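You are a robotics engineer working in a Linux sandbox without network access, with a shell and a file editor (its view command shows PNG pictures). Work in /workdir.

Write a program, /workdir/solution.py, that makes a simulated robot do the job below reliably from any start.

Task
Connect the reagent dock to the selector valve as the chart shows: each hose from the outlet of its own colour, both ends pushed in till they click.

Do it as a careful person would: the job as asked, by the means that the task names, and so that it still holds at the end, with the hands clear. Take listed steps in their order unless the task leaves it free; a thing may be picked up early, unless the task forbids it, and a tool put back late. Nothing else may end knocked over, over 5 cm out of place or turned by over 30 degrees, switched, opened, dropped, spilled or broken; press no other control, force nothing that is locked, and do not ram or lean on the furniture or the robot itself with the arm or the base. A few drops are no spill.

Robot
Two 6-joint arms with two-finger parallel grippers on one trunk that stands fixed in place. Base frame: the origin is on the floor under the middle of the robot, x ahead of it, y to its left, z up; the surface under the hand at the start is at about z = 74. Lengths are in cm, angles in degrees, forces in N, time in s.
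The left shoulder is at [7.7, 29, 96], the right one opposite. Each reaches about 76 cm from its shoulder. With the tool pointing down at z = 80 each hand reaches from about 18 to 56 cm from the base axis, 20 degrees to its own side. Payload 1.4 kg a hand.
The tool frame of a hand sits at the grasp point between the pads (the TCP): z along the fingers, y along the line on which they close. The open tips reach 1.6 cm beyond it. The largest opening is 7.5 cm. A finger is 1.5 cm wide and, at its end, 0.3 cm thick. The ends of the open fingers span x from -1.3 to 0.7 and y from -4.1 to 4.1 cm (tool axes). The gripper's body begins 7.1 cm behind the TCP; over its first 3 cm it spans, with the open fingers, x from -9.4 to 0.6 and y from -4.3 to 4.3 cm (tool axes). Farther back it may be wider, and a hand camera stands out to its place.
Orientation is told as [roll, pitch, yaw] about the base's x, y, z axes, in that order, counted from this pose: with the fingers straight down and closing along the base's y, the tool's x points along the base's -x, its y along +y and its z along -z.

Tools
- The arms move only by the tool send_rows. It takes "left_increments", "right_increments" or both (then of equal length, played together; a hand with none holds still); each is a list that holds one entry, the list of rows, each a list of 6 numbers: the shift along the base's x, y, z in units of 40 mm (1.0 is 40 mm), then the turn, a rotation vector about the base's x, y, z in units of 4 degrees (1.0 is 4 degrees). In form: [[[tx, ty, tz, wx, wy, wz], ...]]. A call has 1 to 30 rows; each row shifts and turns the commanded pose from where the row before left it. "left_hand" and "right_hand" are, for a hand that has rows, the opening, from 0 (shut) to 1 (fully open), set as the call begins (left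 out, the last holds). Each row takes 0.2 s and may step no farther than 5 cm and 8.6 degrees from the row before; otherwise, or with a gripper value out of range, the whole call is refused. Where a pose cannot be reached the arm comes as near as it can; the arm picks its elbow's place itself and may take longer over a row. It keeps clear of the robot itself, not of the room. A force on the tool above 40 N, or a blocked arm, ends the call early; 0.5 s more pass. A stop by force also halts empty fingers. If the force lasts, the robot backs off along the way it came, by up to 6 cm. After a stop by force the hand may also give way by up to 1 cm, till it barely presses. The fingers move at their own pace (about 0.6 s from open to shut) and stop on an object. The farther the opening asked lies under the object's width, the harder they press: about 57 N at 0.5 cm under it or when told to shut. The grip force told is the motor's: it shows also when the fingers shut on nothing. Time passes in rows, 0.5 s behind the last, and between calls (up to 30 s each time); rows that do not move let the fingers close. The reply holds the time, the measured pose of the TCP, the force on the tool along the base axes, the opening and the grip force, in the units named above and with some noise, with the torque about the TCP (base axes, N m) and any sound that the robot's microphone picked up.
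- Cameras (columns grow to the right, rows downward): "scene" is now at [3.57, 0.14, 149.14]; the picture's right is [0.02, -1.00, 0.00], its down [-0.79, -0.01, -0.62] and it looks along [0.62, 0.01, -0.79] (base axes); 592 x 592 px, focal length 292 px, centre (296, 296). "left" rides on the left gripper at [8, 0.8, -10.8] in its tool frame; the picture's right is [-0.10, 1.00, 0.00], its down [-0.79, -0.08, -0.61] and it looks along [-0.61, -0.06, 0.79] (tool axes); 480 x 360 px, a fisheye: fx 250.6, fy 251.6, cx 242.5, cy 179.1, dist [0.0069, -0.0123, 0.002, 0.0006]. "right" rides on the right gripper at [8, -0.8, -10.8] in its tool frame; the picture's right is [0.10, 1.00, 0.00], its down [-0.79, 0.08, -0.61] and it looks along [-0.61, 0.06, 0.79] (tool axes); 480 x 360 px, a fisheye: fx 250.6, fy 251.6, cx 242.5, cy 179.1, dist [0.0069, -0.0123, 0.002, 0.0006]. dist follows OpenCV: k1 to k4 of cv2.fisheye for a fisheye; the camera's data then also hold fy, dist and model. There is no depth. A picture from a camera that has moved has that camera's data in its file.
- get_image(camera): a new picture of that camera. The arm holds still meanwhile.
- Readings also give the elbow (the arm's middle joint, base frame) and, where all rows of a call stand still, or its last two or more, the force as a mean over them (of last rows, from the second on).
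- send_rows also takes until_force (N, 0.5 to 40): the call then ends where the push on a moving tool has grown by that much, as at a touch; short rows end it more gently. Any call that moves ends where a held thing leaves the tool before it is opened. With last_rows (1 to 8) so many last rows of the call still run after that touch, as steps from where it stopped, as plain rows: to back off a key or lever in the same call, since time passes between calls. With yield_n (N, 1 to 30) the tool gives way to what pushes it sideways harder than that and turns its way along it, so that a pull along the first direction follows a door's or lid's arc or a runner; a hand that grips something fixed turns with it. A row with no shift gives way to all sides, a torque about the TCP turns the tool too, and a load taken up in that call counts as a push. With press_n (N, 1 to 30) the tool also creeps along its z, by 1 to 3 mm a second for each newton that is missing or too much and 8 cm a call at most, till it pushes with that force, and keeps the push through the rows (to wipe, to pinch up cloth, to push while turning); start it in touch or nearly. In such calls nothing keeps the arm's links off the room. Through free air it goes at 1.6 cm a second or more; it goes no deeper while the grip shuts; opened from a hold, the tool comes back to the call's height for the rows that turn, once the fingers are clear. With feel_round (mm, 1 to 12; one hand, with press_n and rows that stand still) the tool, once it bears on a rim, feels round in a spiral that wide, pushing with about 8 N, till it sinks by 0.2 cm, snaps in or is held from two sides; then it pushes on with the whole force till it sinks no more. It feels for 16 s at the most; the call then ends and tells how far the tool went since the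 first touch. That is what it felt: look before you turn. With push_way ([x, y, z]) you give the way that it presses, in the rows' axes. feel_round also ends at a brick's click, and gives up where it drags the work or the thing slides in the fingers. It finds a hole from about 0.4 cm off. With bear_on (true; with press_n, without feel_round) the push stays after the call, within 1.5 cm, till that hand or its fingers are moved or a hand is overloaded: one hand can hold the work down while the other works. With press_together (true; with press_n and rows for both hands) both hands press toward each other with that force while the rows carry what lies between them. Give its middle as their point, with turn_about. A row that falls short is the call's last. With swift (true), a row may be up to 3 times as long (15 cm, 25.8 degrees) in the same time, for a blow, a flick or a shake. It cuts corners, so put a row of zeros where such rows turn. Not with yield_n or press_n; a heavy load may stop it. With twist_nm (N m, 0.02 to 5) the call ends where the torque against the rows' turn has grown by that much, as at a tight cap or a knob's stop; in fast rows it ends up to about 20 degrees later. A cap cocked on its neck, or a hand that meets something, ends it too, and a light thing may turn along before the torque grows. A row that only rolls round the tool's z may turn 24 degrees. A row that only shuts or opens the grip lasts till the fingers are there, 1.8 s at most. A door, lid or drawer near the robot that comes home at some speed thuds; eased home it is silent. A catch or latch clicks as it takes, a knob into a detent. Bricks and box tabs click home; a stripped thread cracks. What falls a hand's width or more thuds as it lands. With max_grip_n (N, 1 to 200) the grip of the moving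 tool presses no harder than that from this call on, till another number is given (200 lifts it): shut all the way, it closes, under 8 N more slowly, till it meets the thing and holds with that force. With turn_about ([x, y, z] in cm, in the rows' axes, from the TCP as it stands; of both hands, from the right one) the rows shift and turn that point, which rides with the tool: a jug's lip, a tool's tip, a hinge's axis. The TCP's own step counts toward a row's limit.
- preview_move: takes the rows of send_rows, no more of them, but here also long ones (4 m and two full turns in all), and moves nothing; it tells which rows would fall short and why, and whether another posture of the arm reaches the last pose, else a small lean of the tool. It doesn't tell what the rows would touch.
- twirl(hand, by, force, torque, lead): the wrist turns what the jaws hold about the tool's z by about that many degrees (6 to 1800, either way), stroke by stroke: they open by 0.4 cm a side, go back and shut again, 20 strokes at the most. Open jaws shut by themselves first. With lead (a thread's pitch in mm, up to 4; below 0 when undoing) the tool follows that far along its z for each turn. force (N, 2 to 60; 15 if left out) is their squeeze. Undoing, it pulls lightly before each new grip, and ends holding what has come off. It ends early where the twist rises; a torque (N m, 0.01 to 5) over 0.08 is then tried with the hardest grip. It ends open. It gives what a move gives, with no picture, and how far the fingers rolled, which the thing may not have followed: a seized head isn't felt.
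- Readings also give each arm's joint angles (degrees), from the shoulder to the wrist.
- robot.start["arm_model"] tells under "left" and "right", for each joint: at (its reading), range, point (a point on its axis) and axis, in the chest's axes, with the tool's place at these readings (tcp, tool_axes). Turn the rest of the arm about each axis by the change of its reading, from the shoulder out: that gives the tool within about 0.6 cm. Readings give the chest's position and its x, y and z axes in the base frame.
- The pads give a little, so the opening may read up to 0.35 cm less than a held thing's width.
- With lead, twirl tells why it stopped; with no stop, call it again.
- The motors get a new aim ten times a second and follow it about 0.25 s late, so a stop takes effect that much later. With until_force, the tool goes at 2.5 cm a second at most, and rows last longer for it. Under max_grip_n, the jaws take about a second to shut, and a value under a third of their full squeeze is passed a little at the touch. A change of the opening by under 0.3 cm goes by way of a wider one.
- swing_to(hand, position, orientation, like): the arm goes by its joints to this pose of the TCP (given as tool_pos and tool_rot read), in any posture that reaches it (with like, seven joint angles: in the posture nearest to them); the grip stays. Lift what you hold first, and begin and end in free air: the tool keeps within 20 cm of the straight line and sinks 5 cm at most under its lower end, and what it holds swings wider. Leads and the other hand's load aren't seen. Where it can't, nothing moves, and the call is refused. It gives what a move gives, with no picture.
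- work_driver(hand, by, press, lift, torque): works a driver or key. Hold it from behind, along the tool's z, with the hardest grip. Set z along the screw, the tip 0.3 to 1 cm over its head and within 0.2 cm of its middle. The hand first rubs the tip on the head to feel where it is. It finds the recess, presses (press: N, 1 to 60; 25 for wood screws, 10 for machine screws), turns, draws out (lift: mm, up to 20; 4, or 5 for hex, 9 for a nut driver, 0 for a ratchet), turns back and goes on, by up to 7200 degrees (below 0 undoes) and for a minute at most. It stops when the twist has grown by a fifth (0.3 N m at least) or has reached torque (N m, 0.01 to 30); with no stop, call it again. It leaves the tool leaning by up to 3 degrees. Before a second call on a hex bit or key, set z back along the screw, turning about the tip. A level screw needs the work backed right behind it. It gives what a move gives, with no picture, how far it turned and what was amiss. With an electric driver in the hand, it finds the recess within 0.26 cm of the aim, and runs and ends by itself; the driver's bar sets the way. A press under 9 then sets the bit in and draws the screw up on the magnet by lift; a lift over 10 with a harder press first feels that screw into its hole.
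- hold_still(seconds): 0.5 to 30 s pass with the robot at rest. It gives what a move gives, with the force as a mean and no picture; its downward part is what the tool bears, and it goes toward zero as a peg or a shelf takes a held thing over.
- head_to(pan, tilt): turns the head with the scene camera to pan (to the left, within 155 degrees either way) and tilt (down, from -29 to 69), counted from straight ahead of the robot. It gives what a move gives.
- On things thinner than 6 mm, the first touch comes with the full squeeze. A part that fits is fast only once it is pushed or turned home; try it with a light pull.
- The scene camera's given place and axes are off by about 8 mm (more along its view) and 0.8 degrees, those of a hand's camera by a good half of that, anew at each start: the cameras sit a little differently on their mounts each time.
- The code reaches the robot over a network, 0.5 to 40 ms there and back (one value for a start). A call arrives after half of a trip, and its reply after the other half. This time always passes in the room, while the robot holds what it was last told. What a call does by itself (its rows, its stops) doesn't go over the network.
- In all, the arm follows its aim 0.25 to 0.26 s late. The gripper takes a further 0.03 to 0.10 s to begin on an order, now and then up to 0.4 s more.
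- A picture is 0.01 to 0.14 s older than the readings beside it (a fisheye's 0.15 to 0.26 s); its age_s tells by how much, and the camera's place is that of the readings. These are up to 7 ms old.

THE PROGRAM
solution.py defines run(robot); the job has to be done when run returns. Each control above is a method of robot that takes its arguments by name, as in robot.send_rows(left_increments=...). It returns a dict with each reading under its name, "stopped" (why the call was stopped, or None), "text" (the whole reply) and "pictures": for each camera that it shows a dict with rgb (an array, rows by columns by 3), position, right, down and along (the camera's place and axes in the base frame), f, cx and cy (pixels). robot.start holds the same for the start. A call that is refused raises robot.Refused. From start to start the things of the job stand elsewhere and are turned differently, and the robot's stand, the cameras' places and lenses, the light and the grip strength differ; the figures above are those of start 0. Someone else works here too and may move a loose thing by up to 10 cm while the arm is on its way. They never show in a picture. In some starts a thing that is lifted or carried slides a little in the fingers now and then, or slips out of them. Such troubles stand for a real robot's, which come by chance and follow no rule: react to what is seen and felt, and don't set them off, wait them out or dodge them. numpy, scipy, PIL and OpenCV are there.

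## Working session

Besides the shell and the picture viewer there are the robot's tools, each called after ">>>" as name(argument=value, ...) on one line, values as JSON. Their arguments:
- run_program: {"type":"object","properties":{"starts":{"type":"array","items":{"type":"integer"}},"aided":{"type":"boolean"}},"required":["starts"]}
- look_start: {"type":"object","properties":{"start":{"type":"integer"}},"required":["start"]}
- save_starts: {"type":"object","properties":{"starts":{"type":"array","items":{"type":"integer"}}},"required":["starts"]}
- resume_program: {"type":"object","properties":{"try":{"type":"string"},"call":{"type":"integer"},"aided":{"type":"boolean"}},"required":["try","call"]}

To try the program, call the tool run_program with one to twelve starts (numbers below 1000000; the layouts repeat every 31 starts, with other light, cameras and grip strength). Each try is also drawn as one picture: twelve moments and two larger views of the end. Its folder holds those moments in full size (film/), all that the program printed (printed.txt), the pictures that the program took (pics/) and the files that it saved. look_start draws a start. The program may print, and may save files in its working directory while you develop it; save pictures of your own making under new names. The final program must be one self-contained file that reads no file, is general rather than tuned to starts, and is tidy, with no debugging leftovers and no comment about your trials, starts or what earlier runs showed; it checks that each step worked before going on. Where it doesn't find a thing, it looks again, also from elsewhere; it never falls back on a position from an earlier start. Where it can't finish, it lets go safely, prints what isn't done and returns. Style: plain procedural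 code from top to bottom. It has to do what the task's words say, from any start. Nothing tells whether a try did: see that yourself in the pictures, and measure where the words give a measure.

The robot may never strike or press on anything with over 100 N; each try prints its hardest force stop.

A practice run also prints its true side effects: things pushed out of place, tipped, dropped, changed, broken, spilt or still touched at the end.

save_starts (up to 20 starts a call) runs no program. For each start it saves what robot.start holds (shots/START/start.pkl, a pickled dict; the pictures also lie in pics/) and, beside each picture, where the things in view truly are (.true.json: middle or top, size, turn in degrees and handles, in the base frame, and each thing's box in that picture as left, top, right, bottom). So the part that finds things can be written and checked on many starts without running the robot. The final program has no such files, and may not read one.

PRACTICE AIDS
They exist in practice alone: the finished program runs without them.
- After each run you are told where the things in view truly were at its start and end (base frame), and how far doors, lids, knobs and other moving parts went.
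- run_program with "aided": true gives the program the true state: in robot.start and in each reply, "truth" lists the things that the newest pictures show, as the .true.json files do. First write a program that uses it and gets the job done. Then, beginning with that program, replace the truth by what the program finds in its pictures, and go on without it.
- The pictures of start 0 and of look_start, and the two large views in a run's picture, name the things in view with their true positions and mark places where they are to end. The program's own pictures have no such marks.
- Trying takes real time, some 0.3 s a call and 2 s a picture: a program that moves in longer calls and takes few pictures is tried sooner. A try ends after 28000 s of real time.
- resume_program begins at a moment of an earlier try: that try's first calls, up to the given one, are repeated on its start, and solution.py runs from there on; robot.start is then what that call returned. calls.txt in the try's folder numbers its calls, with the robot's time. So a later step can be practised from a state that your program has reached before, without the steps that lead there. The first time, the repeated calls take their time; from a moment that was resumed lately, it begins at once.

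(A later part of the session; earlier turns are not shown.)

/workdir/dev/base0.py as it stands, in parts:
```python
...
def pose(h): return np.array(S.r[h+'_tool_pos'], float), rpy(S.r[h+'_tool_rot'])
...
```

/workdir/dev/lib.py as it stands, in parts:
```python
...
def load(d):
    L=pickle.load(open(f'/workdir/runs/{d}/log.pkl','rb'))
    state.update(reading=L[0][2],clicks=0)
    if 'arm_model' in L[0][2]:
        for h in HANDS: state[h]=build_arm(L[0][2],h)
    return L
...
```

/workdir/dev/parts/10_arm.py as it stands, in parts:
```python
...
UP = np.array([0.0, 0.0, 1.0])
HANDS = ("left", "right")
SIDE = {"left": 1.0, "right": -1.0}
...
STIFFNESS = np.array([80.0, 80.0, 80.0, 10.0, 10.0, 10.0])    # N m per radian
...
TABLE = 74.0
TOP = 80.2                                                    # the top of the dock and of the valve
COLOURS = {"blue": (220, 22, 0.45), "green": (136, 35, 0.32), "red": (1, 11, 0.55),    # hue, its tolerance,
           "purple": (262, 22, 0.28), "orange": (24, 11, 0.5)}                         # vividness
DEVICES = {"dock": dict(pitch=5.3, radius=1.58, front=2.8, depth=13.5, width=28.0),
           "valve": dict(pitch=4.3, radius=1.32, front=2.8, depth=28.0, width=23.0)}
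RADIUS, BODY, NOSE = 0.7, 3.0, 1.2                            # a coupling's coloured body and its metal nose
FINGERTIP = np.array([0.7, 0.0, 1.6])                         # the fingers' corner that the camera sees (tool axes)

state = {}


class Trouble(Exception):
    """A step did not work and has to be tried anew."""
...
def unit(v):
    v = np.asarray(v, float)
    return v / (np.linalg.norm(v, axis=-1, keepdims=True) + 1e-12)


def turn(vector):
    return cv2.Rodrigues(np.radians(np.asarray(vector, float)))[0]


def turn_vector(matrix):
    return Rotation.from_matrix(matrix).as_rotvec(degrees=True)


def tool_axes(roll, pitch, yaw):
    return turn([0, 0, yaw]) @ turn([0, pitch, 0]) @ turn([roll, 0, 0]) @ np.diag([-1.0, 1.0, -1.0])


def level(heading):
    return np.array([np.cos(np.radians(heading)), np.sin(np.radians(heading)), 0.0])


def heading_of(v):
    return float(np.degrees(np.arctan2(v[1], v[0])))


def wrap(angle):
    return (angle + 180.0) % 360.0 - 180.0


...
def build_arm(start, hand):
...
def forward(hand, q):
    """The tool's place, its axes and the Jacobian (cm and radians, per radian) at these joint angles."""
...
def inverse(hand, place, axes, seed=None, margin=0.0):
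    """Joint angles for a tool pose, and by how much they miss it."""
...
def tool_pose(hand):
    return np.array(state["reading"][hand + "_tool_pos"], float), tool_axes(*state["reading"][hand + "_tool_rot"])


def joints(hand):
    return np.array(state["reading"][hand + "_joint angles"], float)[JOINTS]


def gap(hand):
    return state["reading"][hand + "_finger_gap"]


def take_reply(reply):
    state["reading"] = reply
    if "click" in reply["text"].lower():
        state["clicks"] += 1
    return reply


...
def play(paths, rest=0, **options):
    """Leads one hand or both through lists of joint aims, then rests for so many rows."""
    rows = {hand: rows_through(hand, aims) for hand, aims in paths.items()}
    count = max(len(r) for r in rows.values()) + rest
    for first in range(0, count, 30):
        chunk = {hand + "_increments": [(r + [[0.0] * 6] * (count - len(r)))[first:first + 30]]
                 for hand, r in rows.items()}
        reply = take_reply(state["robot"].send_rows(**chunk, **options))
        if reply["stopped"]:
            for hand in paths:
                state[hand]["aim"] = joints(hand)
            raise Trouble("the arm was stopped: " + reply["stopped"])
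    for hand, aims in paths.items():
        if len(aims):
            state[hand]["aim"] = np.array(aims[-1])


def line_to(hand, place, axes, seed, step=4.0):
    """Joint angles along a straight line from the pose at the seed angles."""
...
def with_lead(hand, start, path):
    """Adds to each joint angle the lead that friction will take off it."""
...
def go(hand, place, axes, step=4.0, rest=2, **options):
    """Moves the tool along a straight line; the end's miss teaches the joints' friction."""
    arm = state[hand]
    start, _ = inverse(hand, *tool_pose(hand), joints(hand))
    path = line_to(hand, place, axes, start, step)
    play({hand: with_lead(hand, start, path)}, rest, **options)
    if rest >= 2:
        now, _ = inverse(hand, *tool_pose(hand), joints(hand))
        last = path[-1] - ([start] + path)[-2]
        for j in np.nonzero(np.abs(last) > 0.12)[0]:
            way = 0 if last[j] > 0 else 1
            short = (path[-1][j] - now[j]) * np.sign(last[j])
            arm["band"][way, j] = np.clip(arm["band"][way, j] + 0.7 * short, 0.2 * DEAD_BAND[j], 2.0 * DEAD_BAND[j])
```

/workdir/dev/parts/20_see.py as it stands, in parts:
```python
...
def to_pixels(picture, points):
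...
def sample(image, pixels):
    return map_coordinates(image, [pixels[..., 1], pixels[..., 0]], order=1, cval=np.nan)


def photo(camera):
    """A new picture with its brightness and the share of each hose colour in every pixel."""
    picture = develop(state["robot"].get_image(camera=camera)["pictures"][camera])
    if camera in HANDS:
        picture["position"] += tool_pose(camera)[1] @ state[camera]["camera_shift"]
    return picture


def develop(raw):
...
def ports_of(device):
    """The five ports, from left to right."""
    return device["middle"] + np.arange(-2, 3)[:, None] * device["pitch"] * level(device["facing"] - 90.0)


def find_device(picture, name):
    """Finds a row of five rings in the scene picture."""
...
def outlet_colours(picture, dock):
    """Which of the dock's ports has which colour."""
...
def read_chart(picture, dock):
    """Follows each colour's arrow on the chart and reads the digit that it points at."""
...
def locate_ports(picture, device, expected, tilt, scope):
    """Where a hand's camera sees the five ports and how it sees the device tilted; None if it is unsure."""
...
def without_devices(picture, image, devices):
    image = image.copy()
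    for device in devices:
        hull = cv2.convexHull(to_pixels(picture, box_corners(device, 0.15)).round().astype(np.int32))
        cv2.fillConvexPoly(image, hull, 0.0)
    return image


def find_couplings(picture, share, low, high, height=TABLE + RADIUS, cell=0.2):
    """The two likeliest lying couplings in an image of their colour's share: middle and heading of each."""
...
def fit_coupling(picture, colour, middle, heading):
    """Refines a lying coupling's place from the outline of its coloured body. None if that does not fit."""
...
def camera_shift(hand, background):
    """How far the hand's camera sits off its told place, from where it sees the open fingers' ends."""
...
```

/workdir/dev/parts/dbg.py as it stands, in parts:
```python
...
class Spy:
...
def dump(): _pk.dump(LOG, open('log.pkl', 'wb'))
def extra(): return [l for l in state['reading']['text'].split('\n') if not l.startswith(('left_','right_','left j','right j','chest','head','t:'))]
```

```bash
cd /workdir; python3 - <<'E'
p='/workdir/dev/parts/10_arm.py'
s=open(p).read()
s=s.replace('''    if "click" in reply["text"].lower():
        state["clicks"] += 1
''','''    heard = [line for line in reply["text"].lower().splitlines() if line.startswith("heard")]
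    state["clicks"] += any("snap" in line or "click" in line for line in heard)
''')
s=s.replace('''                state[hand]["aim"] = joints(hand)
            raise''','''                state[hand]["aim"] = posture(hand)
            raise''')
s=s.replace('''def gap(hand):''','''def posture(hand):
    """The joint angles at which the arm's model has the tool where it is read."""
    return inverse(hand, *tool_pose(hand), joints(hand))[0]


def gap(hand):''')
s=s.replace("start, _ = inverse(hand, *tool_pose(hand), joints(hand))","start = posture(hand)").replace("now, _ = inverse(hand, *tool_pose(hand), joints(hand))","now = posture(hand)")
s+='''

def settle(hand, place, axes, within=0.15):
    """Moves the tool to a pose, corrects once if it missed, and rests long enough for a sharp picture."""
    go(hand, place, axes, rest=3)
    if np.linalg.norm(tool_pose(hand)[0] - place) > within:
        go(hand, place, axes, rest=3)


def sweep_to(hand, place, axes, **options):
    """Moves through free air by the joints, which keeps them within their ranges while the tool turns far."""
    start = posture(hand)
    end, _ = inverse(hand, place, axes, None, 1.0)
    from_place, from_axes, _ = forward(hand, start)
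    count = int(np.ceil(max(np.linalg.norm(place - from_place) / 3.5, np.abs(end - start).max() / 6.0, 1e-6)))
    path = []
    for part in np.arange(1, count + 1) / count:
        q = start + part * (end - start)
        at, at_axes, _ = forward(hand, q)
        sag = from_place[2] + part * (place[2] - from_place[2]) - at[2]
        path.append(inverse(hand, at + sag * UP, at_axes, q, 1.0)[0] if sag > 0.5 else q)
    play({hand: with_lead(hand, start, path)}, **options)


def push_lead(hand, q, force, at):
    """How far the soft joints must be led on for the tool to push with this force at this point (tool axes)."""
    _, axes, jacobian = forward(hand, q)
    return np.degrees(jacobian.T @ np.r_[force, np.cross(axes @ at, force)] / 100.0 / STIFFNESS)


def park(hand):
    """Takes the hand out of the scene camera's view; this also renews the knowledge of its commanded pose."""
    place, axes = PARK[hand], tool_axes(0, 0, 0)
    now, now_axes = tool_pose(hand)
    if now[2] < CLEAR:
        go(hand, now + (CLEAR - now[2]) * UP, now_axes, rest=0)
    sweep_to(hand, place - UP, axes)
    aim, _ = inverse(hand, place, axes)
    like = np.insert(aim, 2, 0.0).round(1).tolist()
    take_reply(state["robot"].swing_to(hand=hand, position=place.tolist(), orientation=[0.0, 0.0, 0.0], like=like))
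    state[hand]["aim"] = aim
'''
s=s.replace("\nstate = {}\n",'''GRIP_TILT = 27.0                                              # the fingers point this far toward a held nose
CLEAR = 91.0                                                  # the height at which a hand passes over everything
PARK = {"left": np.array([26.0, 38.0, 108.0]), "right": np.array([26.0, -32.0, 108.0])}

state = {}
''')
open(p,'w').write(s)
E
cat > dev/parts/30_plan.py <<'E'


# ---------------------------------------------------------------- planning

def grip_pose(coupling, grip):
    """The tool's pose for pinching a lying coupling, and the way in which the tool leaves it."""
    heading, tilt = coupling["heading"] + 180.0 * grip["flip"], grip["tilt"]
    leaning = turn(grip["lean"] * level(heading))
    below = 1.6 * np.cos(np.radians(tilt)) + 0.35 * np.sin(np.radians(tilt)) - RADIUS
    place = coupling["middle"] - (0.17 + 0.016 * tilt) * level(heading) + below * leaning @ UP
    return place, leaning @ tool_axes(0, tilt, heading - 180.0), leaning @ UP


def plug_pose(port, yaw, nose, tilt=np.eye(3), pitch=GRIP_TILT - 90.0):
    """The tool's pose that has the held coupling upright with its nose (tool axes) at this place."""
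    axes = turn(np.degrees(np.cross(UP, tilt @ UP))) @ tool_axes(0, pitch, yaw)
    return port - axes @ nose, axes


def gripper_outline():
    """Points on the half-open gripper and its camera, in tool axes."""
    fingers = [(x, side * (1.6 + 2.35 * part), 1.6 - 8.7 * part) for side in (-1, 1)
               for part in np.linspace(0, 1, 8) for x in (0.7, 0.2 - 4.4 * part, -0.35 - 8.7 * part)]
    body = [(x, y, z) for x in (0.6, -4.4, -9.4) for y in (-4.5, 0.0, 4.5) for z in (-7.1, -10.1)]
    camera = [(8.0 + x, y, -10.8 + z) for x in (-2, 4) for y in (-3, 3) for z in (-4, 2)]
    return np.array(fingers + body + camera)


def room(place, axes):
    """How far the gripper in this pose keeps from the dock and the valve."""
    points = place + gripper_outline() @ axes.T
    gaps = []
    for device in state["devices"].values():
        ahead = (points - device["middle"]) @ level(device["facing"]) + device["front"]
        across = np.abs((points - device["middle"]) @ level(device["facing"] + 90.0)) - device["width"] / 2
        gaps.append(np.max([-ahead, ahead - device["depth"], across, points[:, 2] - TOP - 0.6], 0).min())
    return min(gaps)


def reaches(hand, place, axes):
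    return inverse(hand, place, axes, None, 4.0)[1] < 0.05


def can_grip(coupling, grip):
    place, axes, out = grip_pose(coupling, grip)
    return room(place, axes) > 0.6 and all(reaches(grip["hand"], place + rise * out, axes) for rise in (0.0, 6.0))


def plug_yaw(hand, name, colour):
    """The way that this hand can face while it plugs this port, or None if it cannot reach it."""
    device = state["devices"][name]
    known = device.setdefault("yaws", {})
    if (hand, colour) not in known:
        port, nose = ports_of(device)[device["port"][colour]], np.array([3.6, 0.0, 2.7])
        yaws = device["facing"] - SIDE[hand] * np.array([0.0, 8.0, 16.0, 24.0, 32.0])
        known[hand, colour] = next((yaw for yaw in yaws if all(
            reaches(hand, *plug_pose(port + ahead * level(yaw) + rise * UP, yaw, nose))
            for ahead, rise in ((2.0, -2.5), (-6.0, 7.0)))), None)
    return known[hand, colour]


def plugging_grip(coupling, name):
    """The best grip from which this coupling can go straight into the device, or None."""
    grips = []
    for hand in HANDS:
        yaw = plug_yaw(hand, name, coupling["colour"])
        if yaw is not None:
            askew = abs(yaw - state["devices"][name]["facing"])
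            grips += [dict(hand=hand, tilt=GRIP_TILT, flip=False, lean=lean, cost=abs(lean) / 8.0 + askew / 12.0)
                      for lean in (0.0, -8.0, 8.0, -16.0, 16.0)]
    return next((grip for grip in sorted(grips, key=lambda grip: grip["cost"]) if can_grip(coupling, grip)), None)


def crowding(coupling, picture):
    """How much of the other hoses lies where the fingers would come down."""
    along, across = np.mgrid[-2.4:2.5:0.3, -1.8:1.9:0.3]
    places = (coupling["middle"] + along[..., None] * level(coupling["heading"])
              + across[..., None] * level(coupling["heading"] + 90.0))
    others = sum(sample(picture["share"][colour], to_pixels(picture, places))
                 for colour in COLOURS if colour != coupling["colour"])
    return float(np.nan_to_num(others).clip(0.1).mean() - 0.1)


def free_spots(coupling, picture):
    """Places on the table to which a coupling can be drawn, the best first."""
    dock, valve = state["devices"]["dock"], state["devices"]["valve"]
    row = min(dock["middle"][0], valve["middle"][0])
    trail = coupling["middle"] - 15.0 * level(coupling["heading"])
    anchors = [ports_of(device)[device["port"][coupling["colour"]]] for name, device in state["devices"].items()
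               if name not in state["open"][coupling["colour"]]]
    spots = []
    for x in np.arange(row - 22.0, row - 8.0, 1.5):
        for y in np.arange(valve["middle"][1] - 22.0, dock["middle"][1] + 22.0, 2.0):
            middle = np.array([x, y, TABLE + RADIUS])
            spot = dict(coupling, middle=middle, heading=heading_of(middle - trail))
            way = np.linalg.norm(middle - coupling["middle"])
            if way > 3.0 and all(np.linalg.norm(middle - port) < HOSE_REACH for port in anchors):
                slack = max(0.0, 15.0 - np.linalg.norm(middle - trail))
                spot["cost"] = (way + 2.0 * slack + 150.0 * crowding(spot, picture)
                                + abs(wrap(spot["heading"] - coupling["heading"])) / 8.0)
                spots.append(spot)
    return sorted(spots, key=lambda spot: spot["cost"])


def plan_shift(coupling, name, picture):
    """A grip for a coupling that lies badly, and a spot for it from which it can be taken for plugging."""
    grips = [dict(hand=hand, tilt=tilt, flip=flip, lean=lean) for lean in (0.0, -10.0, 10.0, -20.0, 20.0)
             for tilt in (0.0, 12.0, GRIP_TILT) for flip in (False, True) for hand in HANDS]
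    grips = [grip for grip in grips if can_grip(coupling, grip)][:4]
    for spot in free_spots(coupling, picture)[:150] if grips else []:
        strays = [dict(spot, middle=spot["middle"] + [1.5, side, 0.0], heading=spot["heading"] + 8.0 * side)
                  for side in (-1.5, 1.5)]
        if all(plugging_grip(stray, name) for stray in strays):
            for grip in grips:
                if can_grip(spot, grip):
                    return grip, spot
    return None


def after_drag(coupling, port):
    """Where a hose's free end will lie once the other end is in this port."""
    away = (coupling["middle"] - port) * [1, 1, 0]
    drag = np.linalg.norm(away) - HOSE_REACH + 1.0
    if drag < 2.0:
        return coupling, 0.0
    return dict(coupling, middle=coupling["middle"] - drag * unit(away), heading=heading_of(away)), drag


def loose_couplings(picture):
    """The couplings that lie on the table, by colour, from left to right."""
    devices = state["devices"].values()
    row = min(device["middle"][0] for device in devices)
    loose = {}
    for colour, ends in state["open"].items():
        if ends:
            share = without_devices(picture, picture["share"][colour], devices)
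            found = find_couplings(picture, share, (row - 34.0, -55.0), (row + 20.0, 68.0), cell=0.25)[:len(ends)]
            loose[colour] = sorted((dict(end, colour=colour) for end in found), key=lambda end: -end["middle"][1])
    return loose


def next_steps(picture):
    """What could be done next, the best first: a loose coupling and the device that it is to go into."""
    steps = []
    for colour, ends in loose_couplings(picture).items():
        names = state["open"][colour]
        if len(ends) < len(names):
            between = np.mean([device["middle"][1] for device in state["devices"].values()])
            names = ["dock" if end["middle"][1] > between else "valve" for end in ends]
        for i, (end, name) in enumerate(zip(ends, names)):
            grip = plugging_grip(end, name)
            cost = grip["cost"] if grip else 5.0
            if len(ends) == 2:
                device = state["devices"][name]
                other, drag = after_drag(ends[1 - i], ports_of(device)[device["port"][colour]])
                other_grip = plugging_grip(other, names[1 - i])
                cost += 0.1 * drag + (other_grip["cost"] if other_grip else 5.0)
            rank = -100.0 * (len(state["open"][colour]) == 1) - np.mean([end["middle"][0] for end in ends])
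            steps.append(dict(coupling=end, name=name, grip=grip, order=(rank + 40.0 * state["failures"][colour], cost)))
    return sorted(steps, key=lambda step: step["order"])
E
cat > dev/parts/40_act.py <<'E'


# ---------------------------------------------------------------- taking and laying down

def holds(hand):
    return 0.9 < gap(hand) < 1.5


def look_for(hand, coupling, reach):
    """Finds a lying coupling anew with the hand's camera, within so far of where it is expected."""
    picture, middle = photo(hand), coupling["middle"]
    share = picture["share"][coupling["colour"]]
    found = find_couplings(picture, share, middle - reach - 5.0, middle + reach + 5.0, middle[2], 0.15)
    for near in sorted(found, key=lambda near: np.linalg.norm(near["middle"] - middle)):
        if np.linalg.norm(near["middle"] - middle) < reach:
            if reach < 2.0 and abs(wrap(near["heading"] - coupling["heading"])) > 90.0:
                near["heading"] += 180.0
            fitted = fit_coupling(picture, coupling["colour"], near["middle"], near["heading"])
            dbg('  look', fitted and (fitted['middle'], round(fitted['heading'])), 'score', near['score'], near['sure'], 'agree', state['fit'][1], 'true', truth(coupling['colour'] + ' coupling', middle))  # DBG
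            if fitted:
                return dict(coupling, **fitted), picture
    raise Trouble("the %s coupling is not where it was" % coupling["colour"])


def finger_room(picture, coupling, side):
    """How far from the coupling's axis a finger may come down on this side without taking in a neighbour."""
    along, across = np.mgrid[-1.6:1.5:0.2, 0.9:2.25:0.1]
    places = (coupling["middle"] - 0.4 * UP + along[..., None] * level(coupling["heading"])
              + side * across[..., None] * level(coupling["heading"] + 90.0))
    others = sum(sample(picture["share"][colour], to_pixels(picture, places))
                 for colour in COLOURS if colour != coupling["colour"])
    taken = across[0][(others > 0.5).sum(0) > 1]
    return float(np.clip(taken.min() - 0.55, 1.0, 1.6)) if len(taken) else 1.6


def take(coupling, grip):
    """Pinches a lying coupling. Returns the coupling as it lies in the shut fingers."""
    hand = grip["hand"]
    place, axes, out = grip_pose(coupling, grip)
    sweep_to(hand, place + 7.0 * out + (CLEAR - place[2] - 7.0) * UP, axes, **{hand + "_hand": 0.45})
    go(hand, place + 7.0 * out, axes, rest=3)
    seen, picture = look_for(hand, coupling, 6.0)
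    if abs(wrap(seen["heading"] - coupling["heading"])) > 35.0 or np.linalg.norm(seen["middle"] - coupling["middle"]) > 4.5:
        raise Trouble("the %s coupling does not lie as it seemed to" % coupling["colour"])
    rooms = [finger_room(picture, seen, side) for side in (1.0, -1.0)]
    aside = (rooms[0] - rooms[1]) / 2.0 * level(seen["heading"] + 90.0)
    dbg('  rooms', rooms)  # DBG
    place, axes, out = grip_pose(seen, grip)
    go(hand, place + aside + 2.2 * out, axes, rest=3, **{hand + "_hand": sum(rooms) / 7.5})
    for _ in range(4):
        seen, _ = look_for(hand, seen, 1.9)
        place, axes, out = grip_pose(seen, grip)
        off = place + aside - tool_pose(hand)[0]
        height = -off @ out
        along, across = abs(off @ level(seen["heading"])), abs(off @ axes[:, 1])
        dbg('  off', height, along, across)  # DBG
        if height < 0.3 + 0.03 * abs(grip["lean"]) and along < 0.4 and across < 0.5:
            break
        if along > 0.3 or across > min(rooms) - RADIUS - 0.1:
            go(hand, place + aside + 1.6 * out, axes, step=1.5)
        go(hand, place + aside - 0.35 * UP, axes, step=0.8, rest=3)
    play({hand: []}, 5, **{hand + "_hand": 0.0})
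    if not holds(hand):
        raise Trouble("the fingers did not get the %s coupling" % coupling["colour"])
    seen, _ = look_for(hand, dict(seen, middle=seen["middle"] + aside), 1.9)
    return seen


def lay_down(hand, grip, spot, hold):
    """Lays the held coupling, whose middle is at hold (tool axes), on the table and lets go."""
    _, axes, out = grip_pose(spot, grip)
    place = spot["middle"] - axes @ hold
    go(hand, place + 2.5 * UP, axes, step=2.5, rest=0)
    for _ in range(5):
        go(hand, place - 0.3 * UP, axes, step=1.0)
        if tool_pose(hand)[0][2] > place[2] + 0.05:
            break
        place = place - 0.7 * UP
    play({hand: []}, 3, **{hand + "_hand": 0.36})
    go(hand, tool_pose(hand)[0] + 4.0 * out, axes, step=2.0, rest=0)


def shift(coupling, grip, spot):
    """Draws a coupling that lies badly to a better spot."""
    hand = grip["hand"]
    seen = take(coupling, grip)
    place, axes = tool_pose(hand)
    go(hand, place + 2.5 * UP, axes, step=1.5, rest=0)
    spot = dict(spot, middle=spot["middle"] + seen["middle"] - coupling["middle"])
    lay_down(hand, grip, spot, axes.T @ (seen["middle"] - place))


# ---------------------------------------------------------------- plugging

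def nose_place(hand, nose):
    place, axes = tool_pose(hand)
    return place + axes @ nose


def sight_port(hand, device, index, yaw, nose):
    """Brings the nose just over a port, looking ever closer. Returns the port and the tilt as the hand has them."""
    ports, tilt = ports_of(device) + device.setdefault("bias", {}).get(hand, 0.0), np.eye(3)
    sweep_to(hand, *plug_pose(ports[index] - 8.0 * level(yaw) + 8.0 * UP, yaw, nose, tilt, GRIP_TILT - 82.0))
    for back, rise, dip in ((5.5, 6.0, 8.0), (6.5, 8.0, 14.0), (4.0, 6.5, 18.0)):
        go(hand, *plug_pose(ports[index] - back * level(yaw) + rise * UP, yaw, nose, tilt, GRIP_TILT - 90.0 + dip), rest=3)
        seen = locate_ports(photo(hand), device, ports, tilt, 1.0)
        dbg('  wide', seen and (seen[0][index], turn_vector(seen[1])), state.get('fit', [0, 0])[:2])  # DBG
        if seen:
            break
    else:
        raise Trouble("the ports of the %s cannot be made out" % device["name"])
    ports, tilt = seen
    device["bias"][hand] = ports[index] - ports_of(device)[index]
    for back, rise, scope in ((2.5, 3.5, 0.35), (0.7, 1.7, 0.15)):
        settle(hand, *plug_pose(ports[index] - back * level(yaw) + rise * UP, yaw, nose, tilt), 0.15 * back + 0.1)
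        seen = locate_ports(photo(hand), device, ports, tilt, scope)
        dbg('  near', seen and (seen[0][index], turn_vector(seen[1])), state.get('fit', [0, 0])[:2], 'nose', nose_place(hand, nose), 'true', truth(state['colour'] + ' coupling', ports[index]))  # DBG
        if seen:
            ports, tilt = seen
    return ports[index], tilt


def feel_for_hole(hand, port, yaw, nose, tilt):
    """Slides the nose forward over the port under a light push. True once it has dropped in."""
    ahead, side = level(yaw), level(yaw + 90.0)
    go(hand, *plug_pose(port - 0.7 * ahead + 0.5 * UP, yaw, nose, tilt), step=1.0)
    q, steer, track = posture(hand), 0.0, []
    for along in np.arange(-0.6, 1.01, 0.2):
        wanted, _ = inverse(hand, *plug_pose(port + along * ahead + steer * side - 0.1 * UP, yaw, nose, tilt), q)
        aim = with_lead(hand, q, [wanted])[0]
        push = push_lead(hand, wanted, -4.0 * UP, nose)
        play({hand: [aim + push] if track else [aim + 0.3 * push, aim + 0.65 * push, aim + push]}, 1)
        q, off = wanted, nose_place(hand, nose) - port
        steer -= 0.6 * (off @ side)
        track.append((off @ ahead, off[2]))
        dbg('    feel', along, np.array([off @ ahead, off @ side, off[2]]), truth(state['colour'] + ' coupling', port))  # DBG
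        if off[2] < max(height for _, height in track) - 0.24 or (len(track) > 3 and track[-1][0] < track[-3][0] + 0.08):
            return True
    return False


def push_home(hand, yaw, nose, tilt):
    """Pushes the coupling down its port. True once it has clicked."""
    clicks = state["clicks"]
    place, axes = plug_pose(nose_place(hand, nose), yaw, nose, tilt)
    q, _ = inverse(hand, place, axes, posture(hand))
    push = push_lead(hand, q, -11.0 * UP, nose)
    led, led_axes, _ = forward(hand, q + push)
    push *= min(1.0, 9.5 / np.linalg.norm(led - place), 17.0 / np.linalg.norm(turn_vector(led_axes @ axes.T)))
    play({hand: [q + part * push for part in (0.6, 0.8, 1.0)]}, 1)
    for force in (16.0, 26.0):
        dbg('    push', nose_place(hand, nose), state['reading'][hand + '_force'], truth(state['colour'] + ' coupling', place), extra())  # DBG
        if state["clicks"] == clicks:
            reply = take_reply(state["robot"].send_rows(
                **{hand + "_increments": [[[0.0] * 6] * 6]}, press_n=force, push_way=[0.0, 0.0, -1.0]))
            if reply["stopped"]:
                state[hand]["aim"] = posture(hand)
    play({hand: [posture(hand)]}, 1)
    dbg('    ease', nose_place(hand, nose), state['reading'][hand + '_force'], truth(state['colour'] + ' coupling', place), extra())  # DBG
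    return state["clicks"] > clicks


def let_go(hand):
    """Opens the fingers and backs them away from a plugged coupling."""
    play({hand: [posture(hand)]}, 2, **{hand + "_hand": 0.36})
    place, axes = tool_pose(hand)
    go(hand, place - 6.0 * axes[:, 2] + UP, axes, step=2.0, rest=0)


def plug(coupling, grip, name):
    """Takes a coupling from the table and pushes it into its port till it clicks."""
    hand, colour, device = grip["hand"], coupling["colour"], state["devices"][name]
    index, yaw = device["port"][colour], plug_yaw(hand, name, colour)
    seen = take(coupling, grip)
    place, axes = tool_pose(hand)
    along = np.array([np.cos(np.radians(GRIP_TILT)), 0.0, np.sin(np.radians(GRIP_TILT))])
    nose = axes.T @ (seen["middle"] + (BODY / 2 + NOSE) * level(seen["heading"]) - place)
    dbg('  held', axes.T @ (seen['middle'] - place), 'ahead', (seen['middle'] - place) @ level(seen['heading']), 'below', (place - seen['middle'])[2], 'nose', nose, 'gap', gap(hand))  # DBG
    if not 0.25 < (nose - FINGERTIP) @ along - NOSE < 1.5:
        raise Trouble("the %s coupling sits badly in the fingers" % colour)
    toward = unit((ports_of(device)[index] - place) * [0, 1, 0])
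    lifted = place + (CLEAR - place[2]) * UP + 2.0 * toward
    go(hand, place + 3.0 * UP, axes, step=1.5, rest=0)
    go(hand, lifted, axes, rest=0)
    for aside in (0.0, 0.3, -0.3, 0.0):
        port, tilt = sight_port(hand, device, index, yaw, nose)
        if not holds(hand):
            raise Trouble("the %s coupling has slipped out" % colour)
        if feel_for_hole(hand, port + aside * level(yaw + 90.0), yaw, nose, tilt) and push_home(hand, yaw, nose, tilt):
            state["open"][colour].remove(name)
            let_go(hand)
            return
        go(hand, *plug_pose(nose_place(hand, nose) + 3.0 * UP, yaw, nose, tilt), step=1.5)
    raise Trouble("the %s coupling did not click into the %s" % (colour, name))


def recover(hand, coupling, picture):
    """After a failed step: lays down what the hand still holds, and opens it."""
    place, axes = tool_pose(hand)
    if holds(hand) and place[2] > TABLE + 4.0:
        go(hand, place + max(CLEAR - place[2], 0.0) * UP, axes, rest=0)
        for spot in free_spots(coupling, picture):
            grip = dict(hand=hand, tilt=GRIP_TILT, flip=False, lean=0.0)
            if can_grip(spot, grip):
                down, down_axes, _ = grip_pose(spot, grip)
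                sweep_to(hand, down + (CLEAR - down[2]) * UP, down_axes)
                lay_down(hand, grip, spot, down_axes.T @ (spot["middle"] - down))
                return
    play({hand: [posture(hand)]}, 3, **{hand + "_hand": 0.4})


# ---------------------------------------------------------------- the job

def get_ready():
    """Takes both hands aside and learns where their cameras really sit."""
    for hand in HANDS:
        state[hand] = build_arm(state["robot"].start, hand)
    play({hand: line_to(hand, PARK[hand], tool_axes(0, 0, 0), joints(hand)) for hand in HANDS}, 3,
         left_hand=0.0, right_hand=0.0)
    backgrounds = {hand: photo(hand) for hand in HANDS}
    play({hand: [] for hand in HANDS}, 6, left_hand=1.0, right_hand=1.0)
    for hand in HANDS:
        moved = camera_shift(hand, backgrounds[hand])
        dbg('camera shift', hand, moved)  # DBG
        if moved is not None:
            state[hand]["camera_shift"] = moved
    play({hand: [] for hand in HANDS}, 2, left_hand=0.45, right_hand=0.45)


def survey():
    """Finds the dock, the valve and each colour's two ports. False if it cannot."""
    for pan, tilt in ((0, 52), (8, 44), (-8, 58), (16, 50), (-16, 50)):
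        take_reply(state["robot"].head_to(pan=pan, tilt=tilt))
        picture = photo("scene")
        dock, valve = find_device(picture, "dock"), find_device(picture, "valve")
        if dock and valve:
            dock["port"], valve["port"] = outlet_colours(picture, dock), read_chart(picture, dock)
            dbg('survey', dock, valve)  # DBG
            if dock["port"] and valve["port"]:
                state["devices"] = dict(dock=dock, valve=valve)
                return True
    return False


def connect_one():
    """Looks at the table and does the next step. False if it sees nothing that it could do."""
    picture = photo("scene")
    for step in next_steps(picture):
        coupling, name, grip = step["coupling"], step["name"], step["grip"]
        moving = None if grip else plan_shift(coupling, name, picture)
        dbg('STEP', coupling['colour'], name, coupling['middle'], coupling['heading'], grip, moving and (moving[0], moving[1]['middle'], moving[1]['heading']), 'true', truth(coupling['colour'] + ' coupling', coupling['middle']))  # DBG
        state['colour'] = coupling['colour']  # DBG
        if not grip and not moving:
            continue
        hand = (grip or moving[0])["hand"]
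        try:
            if grip:
                plug(coupling, grip, name)
            else:
                shift(coupling, *moving)
        except Trouble as trouble:
            print("Trying again:", trouble)
            dbg('TROUBLE', trouble)  # DBG
            state["failures"][coupling["colour"]] += 1
            recover(hand, coupling, picture)
        park(hand)
        dump()  # DBG
        return True
    return False


def run(robot):
    robot = Spy(robot)  # DBG
    state.update(robot=robot, reading=robot.start, clicks=0, failures=dict.fromkeys(COLOURS, 0),
                 open={colour: list(DEVICES) for colour in COLOURS})
    try:  # DBG
        work()  # DBG
    finally:  # DBG
        dbg('END', state['open'], state['failures']); dump()  # DBG


def work():  # DBG
    get_ready()
    if not survey():
        print("Not done: the dock, the valve or the chart could not be made out.")
        return
    for _ in range(STEPS):
        if not any(state["open"].values()) or not connect_one():
            break
    photo('scene')  # DBG
    for colour, names in state["open"].items():
        for name in names:
            print("Not done: the %s hose is not in the %s." % (colour, name))
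E
sed -i 's/^GRIP_TILT = 27.0 /HOSE_REACH = 45.0                                             # how far from its port a free end can lie\nSTEPS = 30                                                    # the most couplings taken up in all\nGRIP_TILT = 27.0 /' dev/parts/10_arm.py
cat > dev/mk.sh <<'E'
#!/bin/bash
# dev build; extra python lines as arguments
cd /workdir; cat dev/parts/[0-9]*.py dev/parts/dbg.py > solution.py; for l in "$@"; do echo "$l" >> solution.py; done; python3 -m py_compile solution.py && echo built
E
chmod +x dev/mk.sh
cat >> dev/lib.py <<'E'
def dbg(*a): pass
def truth(*a): return None
E
cat > dev/t9.py <<'E'
import sys,time; sys.path.insert(0,'dev')
from lib import *
for s in (1,2,4,6,7,8,9,11,12,13,16,18):
    L=load(f'016_start{s}'); t0=time.time()
    state.update(failures=dict.fromkeys(COLOURS, 0), open={colour: list(DEVICES) for colour in COLOURS})
    p=develop(L[3][2]['pictures']['scene'])
    dock,valve=find_device(p,'dock'),find_device(p,'valve'); dock['port'],valve['port']=outlet_colours(p,dock),read_chart(p,dock); state['devices']=dict(dock=dock,valve=valve)
    S=next_steps(p); t1=time.time()
    print(s,' '.join('%s>%s:%s'%(k['coupling']['colour'][0],k['name'][0],'%s%d/%.1f'%(k['grip']['hand'][0],k['grip']['lean'],k['order'][1]) if k['grip'] else 'NONE') for k in S),round(t1-t0))
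    for k in S:
        if not k['grip']:
            m=plan_shift(k['coupling'],k['name'],p); print('    ',k['coupling']['middle'],k['coupling']['heading'],m and (m[0],m[1]['middle'],round(m[1]['heading'])),round(time.time()-t1))
E
python3 dev/t9.py
```

```text
1 p>d:l0/0.0 p>v:r0/5.7 g>v:r0/0.0 g>d:l0/5.8 b>v:r0/0.0 b>d:l0/1.0 o>d:l0/0.0 o>v:r0/0.0 r>v:r0/0.0 r>d:l0/0.5 3
2 p>d:NONE p>v:r0/5.6 g>v:r0/0.0 g>d:l0/0.9 o>d:l0/0.0 o>v:r0/0.0 b>d:l0/0.5 b>v:r0/0.6 r>v:r0/0.0 r>d:l0/0.6 3
     [42.05 28.75 74.7 ] 90.0 ({'hand': 'left', 'tilt': 0.0, 'flip': False, 'lean': 0.0}, array([34.3, 33.8, 74.7]), 111) 0
4 p>d:l0/0.0 p>v:r0/5.9 g>v:r8/3.0 g>d:l-16/7.9 o>d:l0/0.0 o>v:r0/0.0 b>v:r0/0.4 b>d:l0/0.4 r>v:r0/0.0 r>d:l0/0.7 3
6 g>v:NONE g>d:l0/6.3 p>d:NONE p>v:r16/7.7 o>d:l0/0.0 o>v:r0/0.0 b>v:r0/0.0 b>d:l0/1.0 r>v:r0/0.0 r>d:l0/0.7 3
     [ 45.1  -28.25  74.7 ] -82.5 ({'hand': 'right', 'tilt': 0.0, 'flip': False, 'lean': 0.0}, array([ 33.6, -28.2,  74.7]), -123) 0
     [39.85 35.25 74.7 ] 105.0 ({'hand': 'left', 'tilt': 0.0, 'flip': True, 'lean': 0.0}, array([35.1, 45.8, 74.7]), 109) 1
7 p>d:NONE p>v:NONE g>v:r0/0.0 g>d:l0/6.4 o>d:l0/0.0 o>v:r0/0.0 b>v:r0/0.0 b>d:l0/1.0 r>v:r0/0.0 r>d:l0/1.1 3
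     [50.95 51.5  74.7 ] 82.5 ({'hand': 'left', 'tilt': 0.0, 'flip': True, 'lean': 0.0}, array([34.2, 50.2, 74.7]), 137) 1
     [47.2 -3.5 74.7] -75.0 None 1
8 p>d:l-8/3.0 p>v:r16/7.3 o>d:l0/0.0 o>v:r0/5.7 g>v:r0/0.0 g>d:l0/3.7 b>d:l0/0.3 b>v:r0/0.4 r>v:r0/0.0 r>d:l0/0.9 3
9 p>d:l-16/4.0 p>v:r16/7.5 g>d:l0/1.7 g>v:r0/5.2 o>d:l0/0.0 o>v:r0/5.5 b>d:l8/2.0 b>v:r8/6.8 r>d:l0/0.0 r>v:r0/0.0 3
11 p>d:l-8/1.0 p>v:r0/6.1 g>v:r0/0.0 g>d:l0/0.6 o>d:l0/0.0 o>v:r0/1.6 b>v:r0/0.0 b>d:l0/0.9 r>v:r0/0.0 r>d:l0/1.0 3
12 g>v:NONE g>d:NONE p>d:l-16/2.0 p>v:r0/2.0 o>d:l0/0.0 o>v:r0/0.0 r>d:l0/0.0 r>v:r0/0.0 b>v:r0/0.0 b>d:l0/2.2 3
     [ 50.3 -28.   74.7] -82.5 ({'hand': 'right', 'tilt': 0.0, 'flip': True, 'lean': 0.0}, array([ 43.8, -31. ,  74.7]), -104) 0
     [44.55 25.75 74.7 ] 105.0 ({'hand': 'left', 'tilt': 0.0, 'flip': False, 'lean': 0.0}, array([34.8, 29. , 74.7]), 128) 1
13 p>d:NONE p>v:NONE g>v:r0/0.0 g>d:l0/6.1 o>d:l0/0.0 o>v:r0/0.0 b>v:r0/0.0 b>d:l0/1.0 r>v:r0/0.0 r>d:l0/1.1 3
     [47.8 49.5 74.7] -120.0 ({'hand': 'left', 'tilt': 0.0, 'flip': False, 'lean': 0.0}, array([30.8, 47.6, 74.7]), -149) 1
     [43.05 -5.5  74.7 ] -97.5 ({'hand': 'left', 'tilt': 12.0, 'flip': True, 'lean': -20.0}, array([ 32.3, -16.4,  74.7]), -116) 2
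16 g>v:NONE g>d:l0/6.4 p>d:NONE p>v:l0/6.1 o>d:l0/0.0 o>v:r0/0.0 r>v:r0/0.0 r>d:l0/0.3 b>v:r0/0.0 b>d:l0/2.3 3
     [ 47.15 -26.25  74.7 ] -82.5 ({'hand': 'right', 'tilt': 0.0, 'flip': False, 'lean': 0.0}, array([ 40.9, -27. ,  74.7]), -105) 0
     [41.15 40.25 74.7 ] 105.0 ({'hand': 'left', 'tilt': 0.0, 'flip': False, 'lean': 0.0}, array([34.9, 47. , 74.7]), 116) 1
18 p>d:NONE p>v:NONE g>v:r16/2.0 g>d:l0/3.5 o>d:l0/0.0 o>v:r0/0.0 b>v:r0/0.0 b>d:l0/0.9 r>v:r0/0.0 r>d:l0/0.9 3
     [49.45 45.75 74.7 ] 82.5 ({'hand': 'left', 'tilt': 0.0, 'flip': True, 'lean': 0.0}, array([33.2, 46.4, 74.7]), 133) 0
     [42.45 -8.5  74.7 ] -105.0 ({'hand': 'left', 'tilt': 0.0, 'flip': True, 'lean': -20.0}, array([ 31.7, -19.6,  74.7]), -120) 1
```

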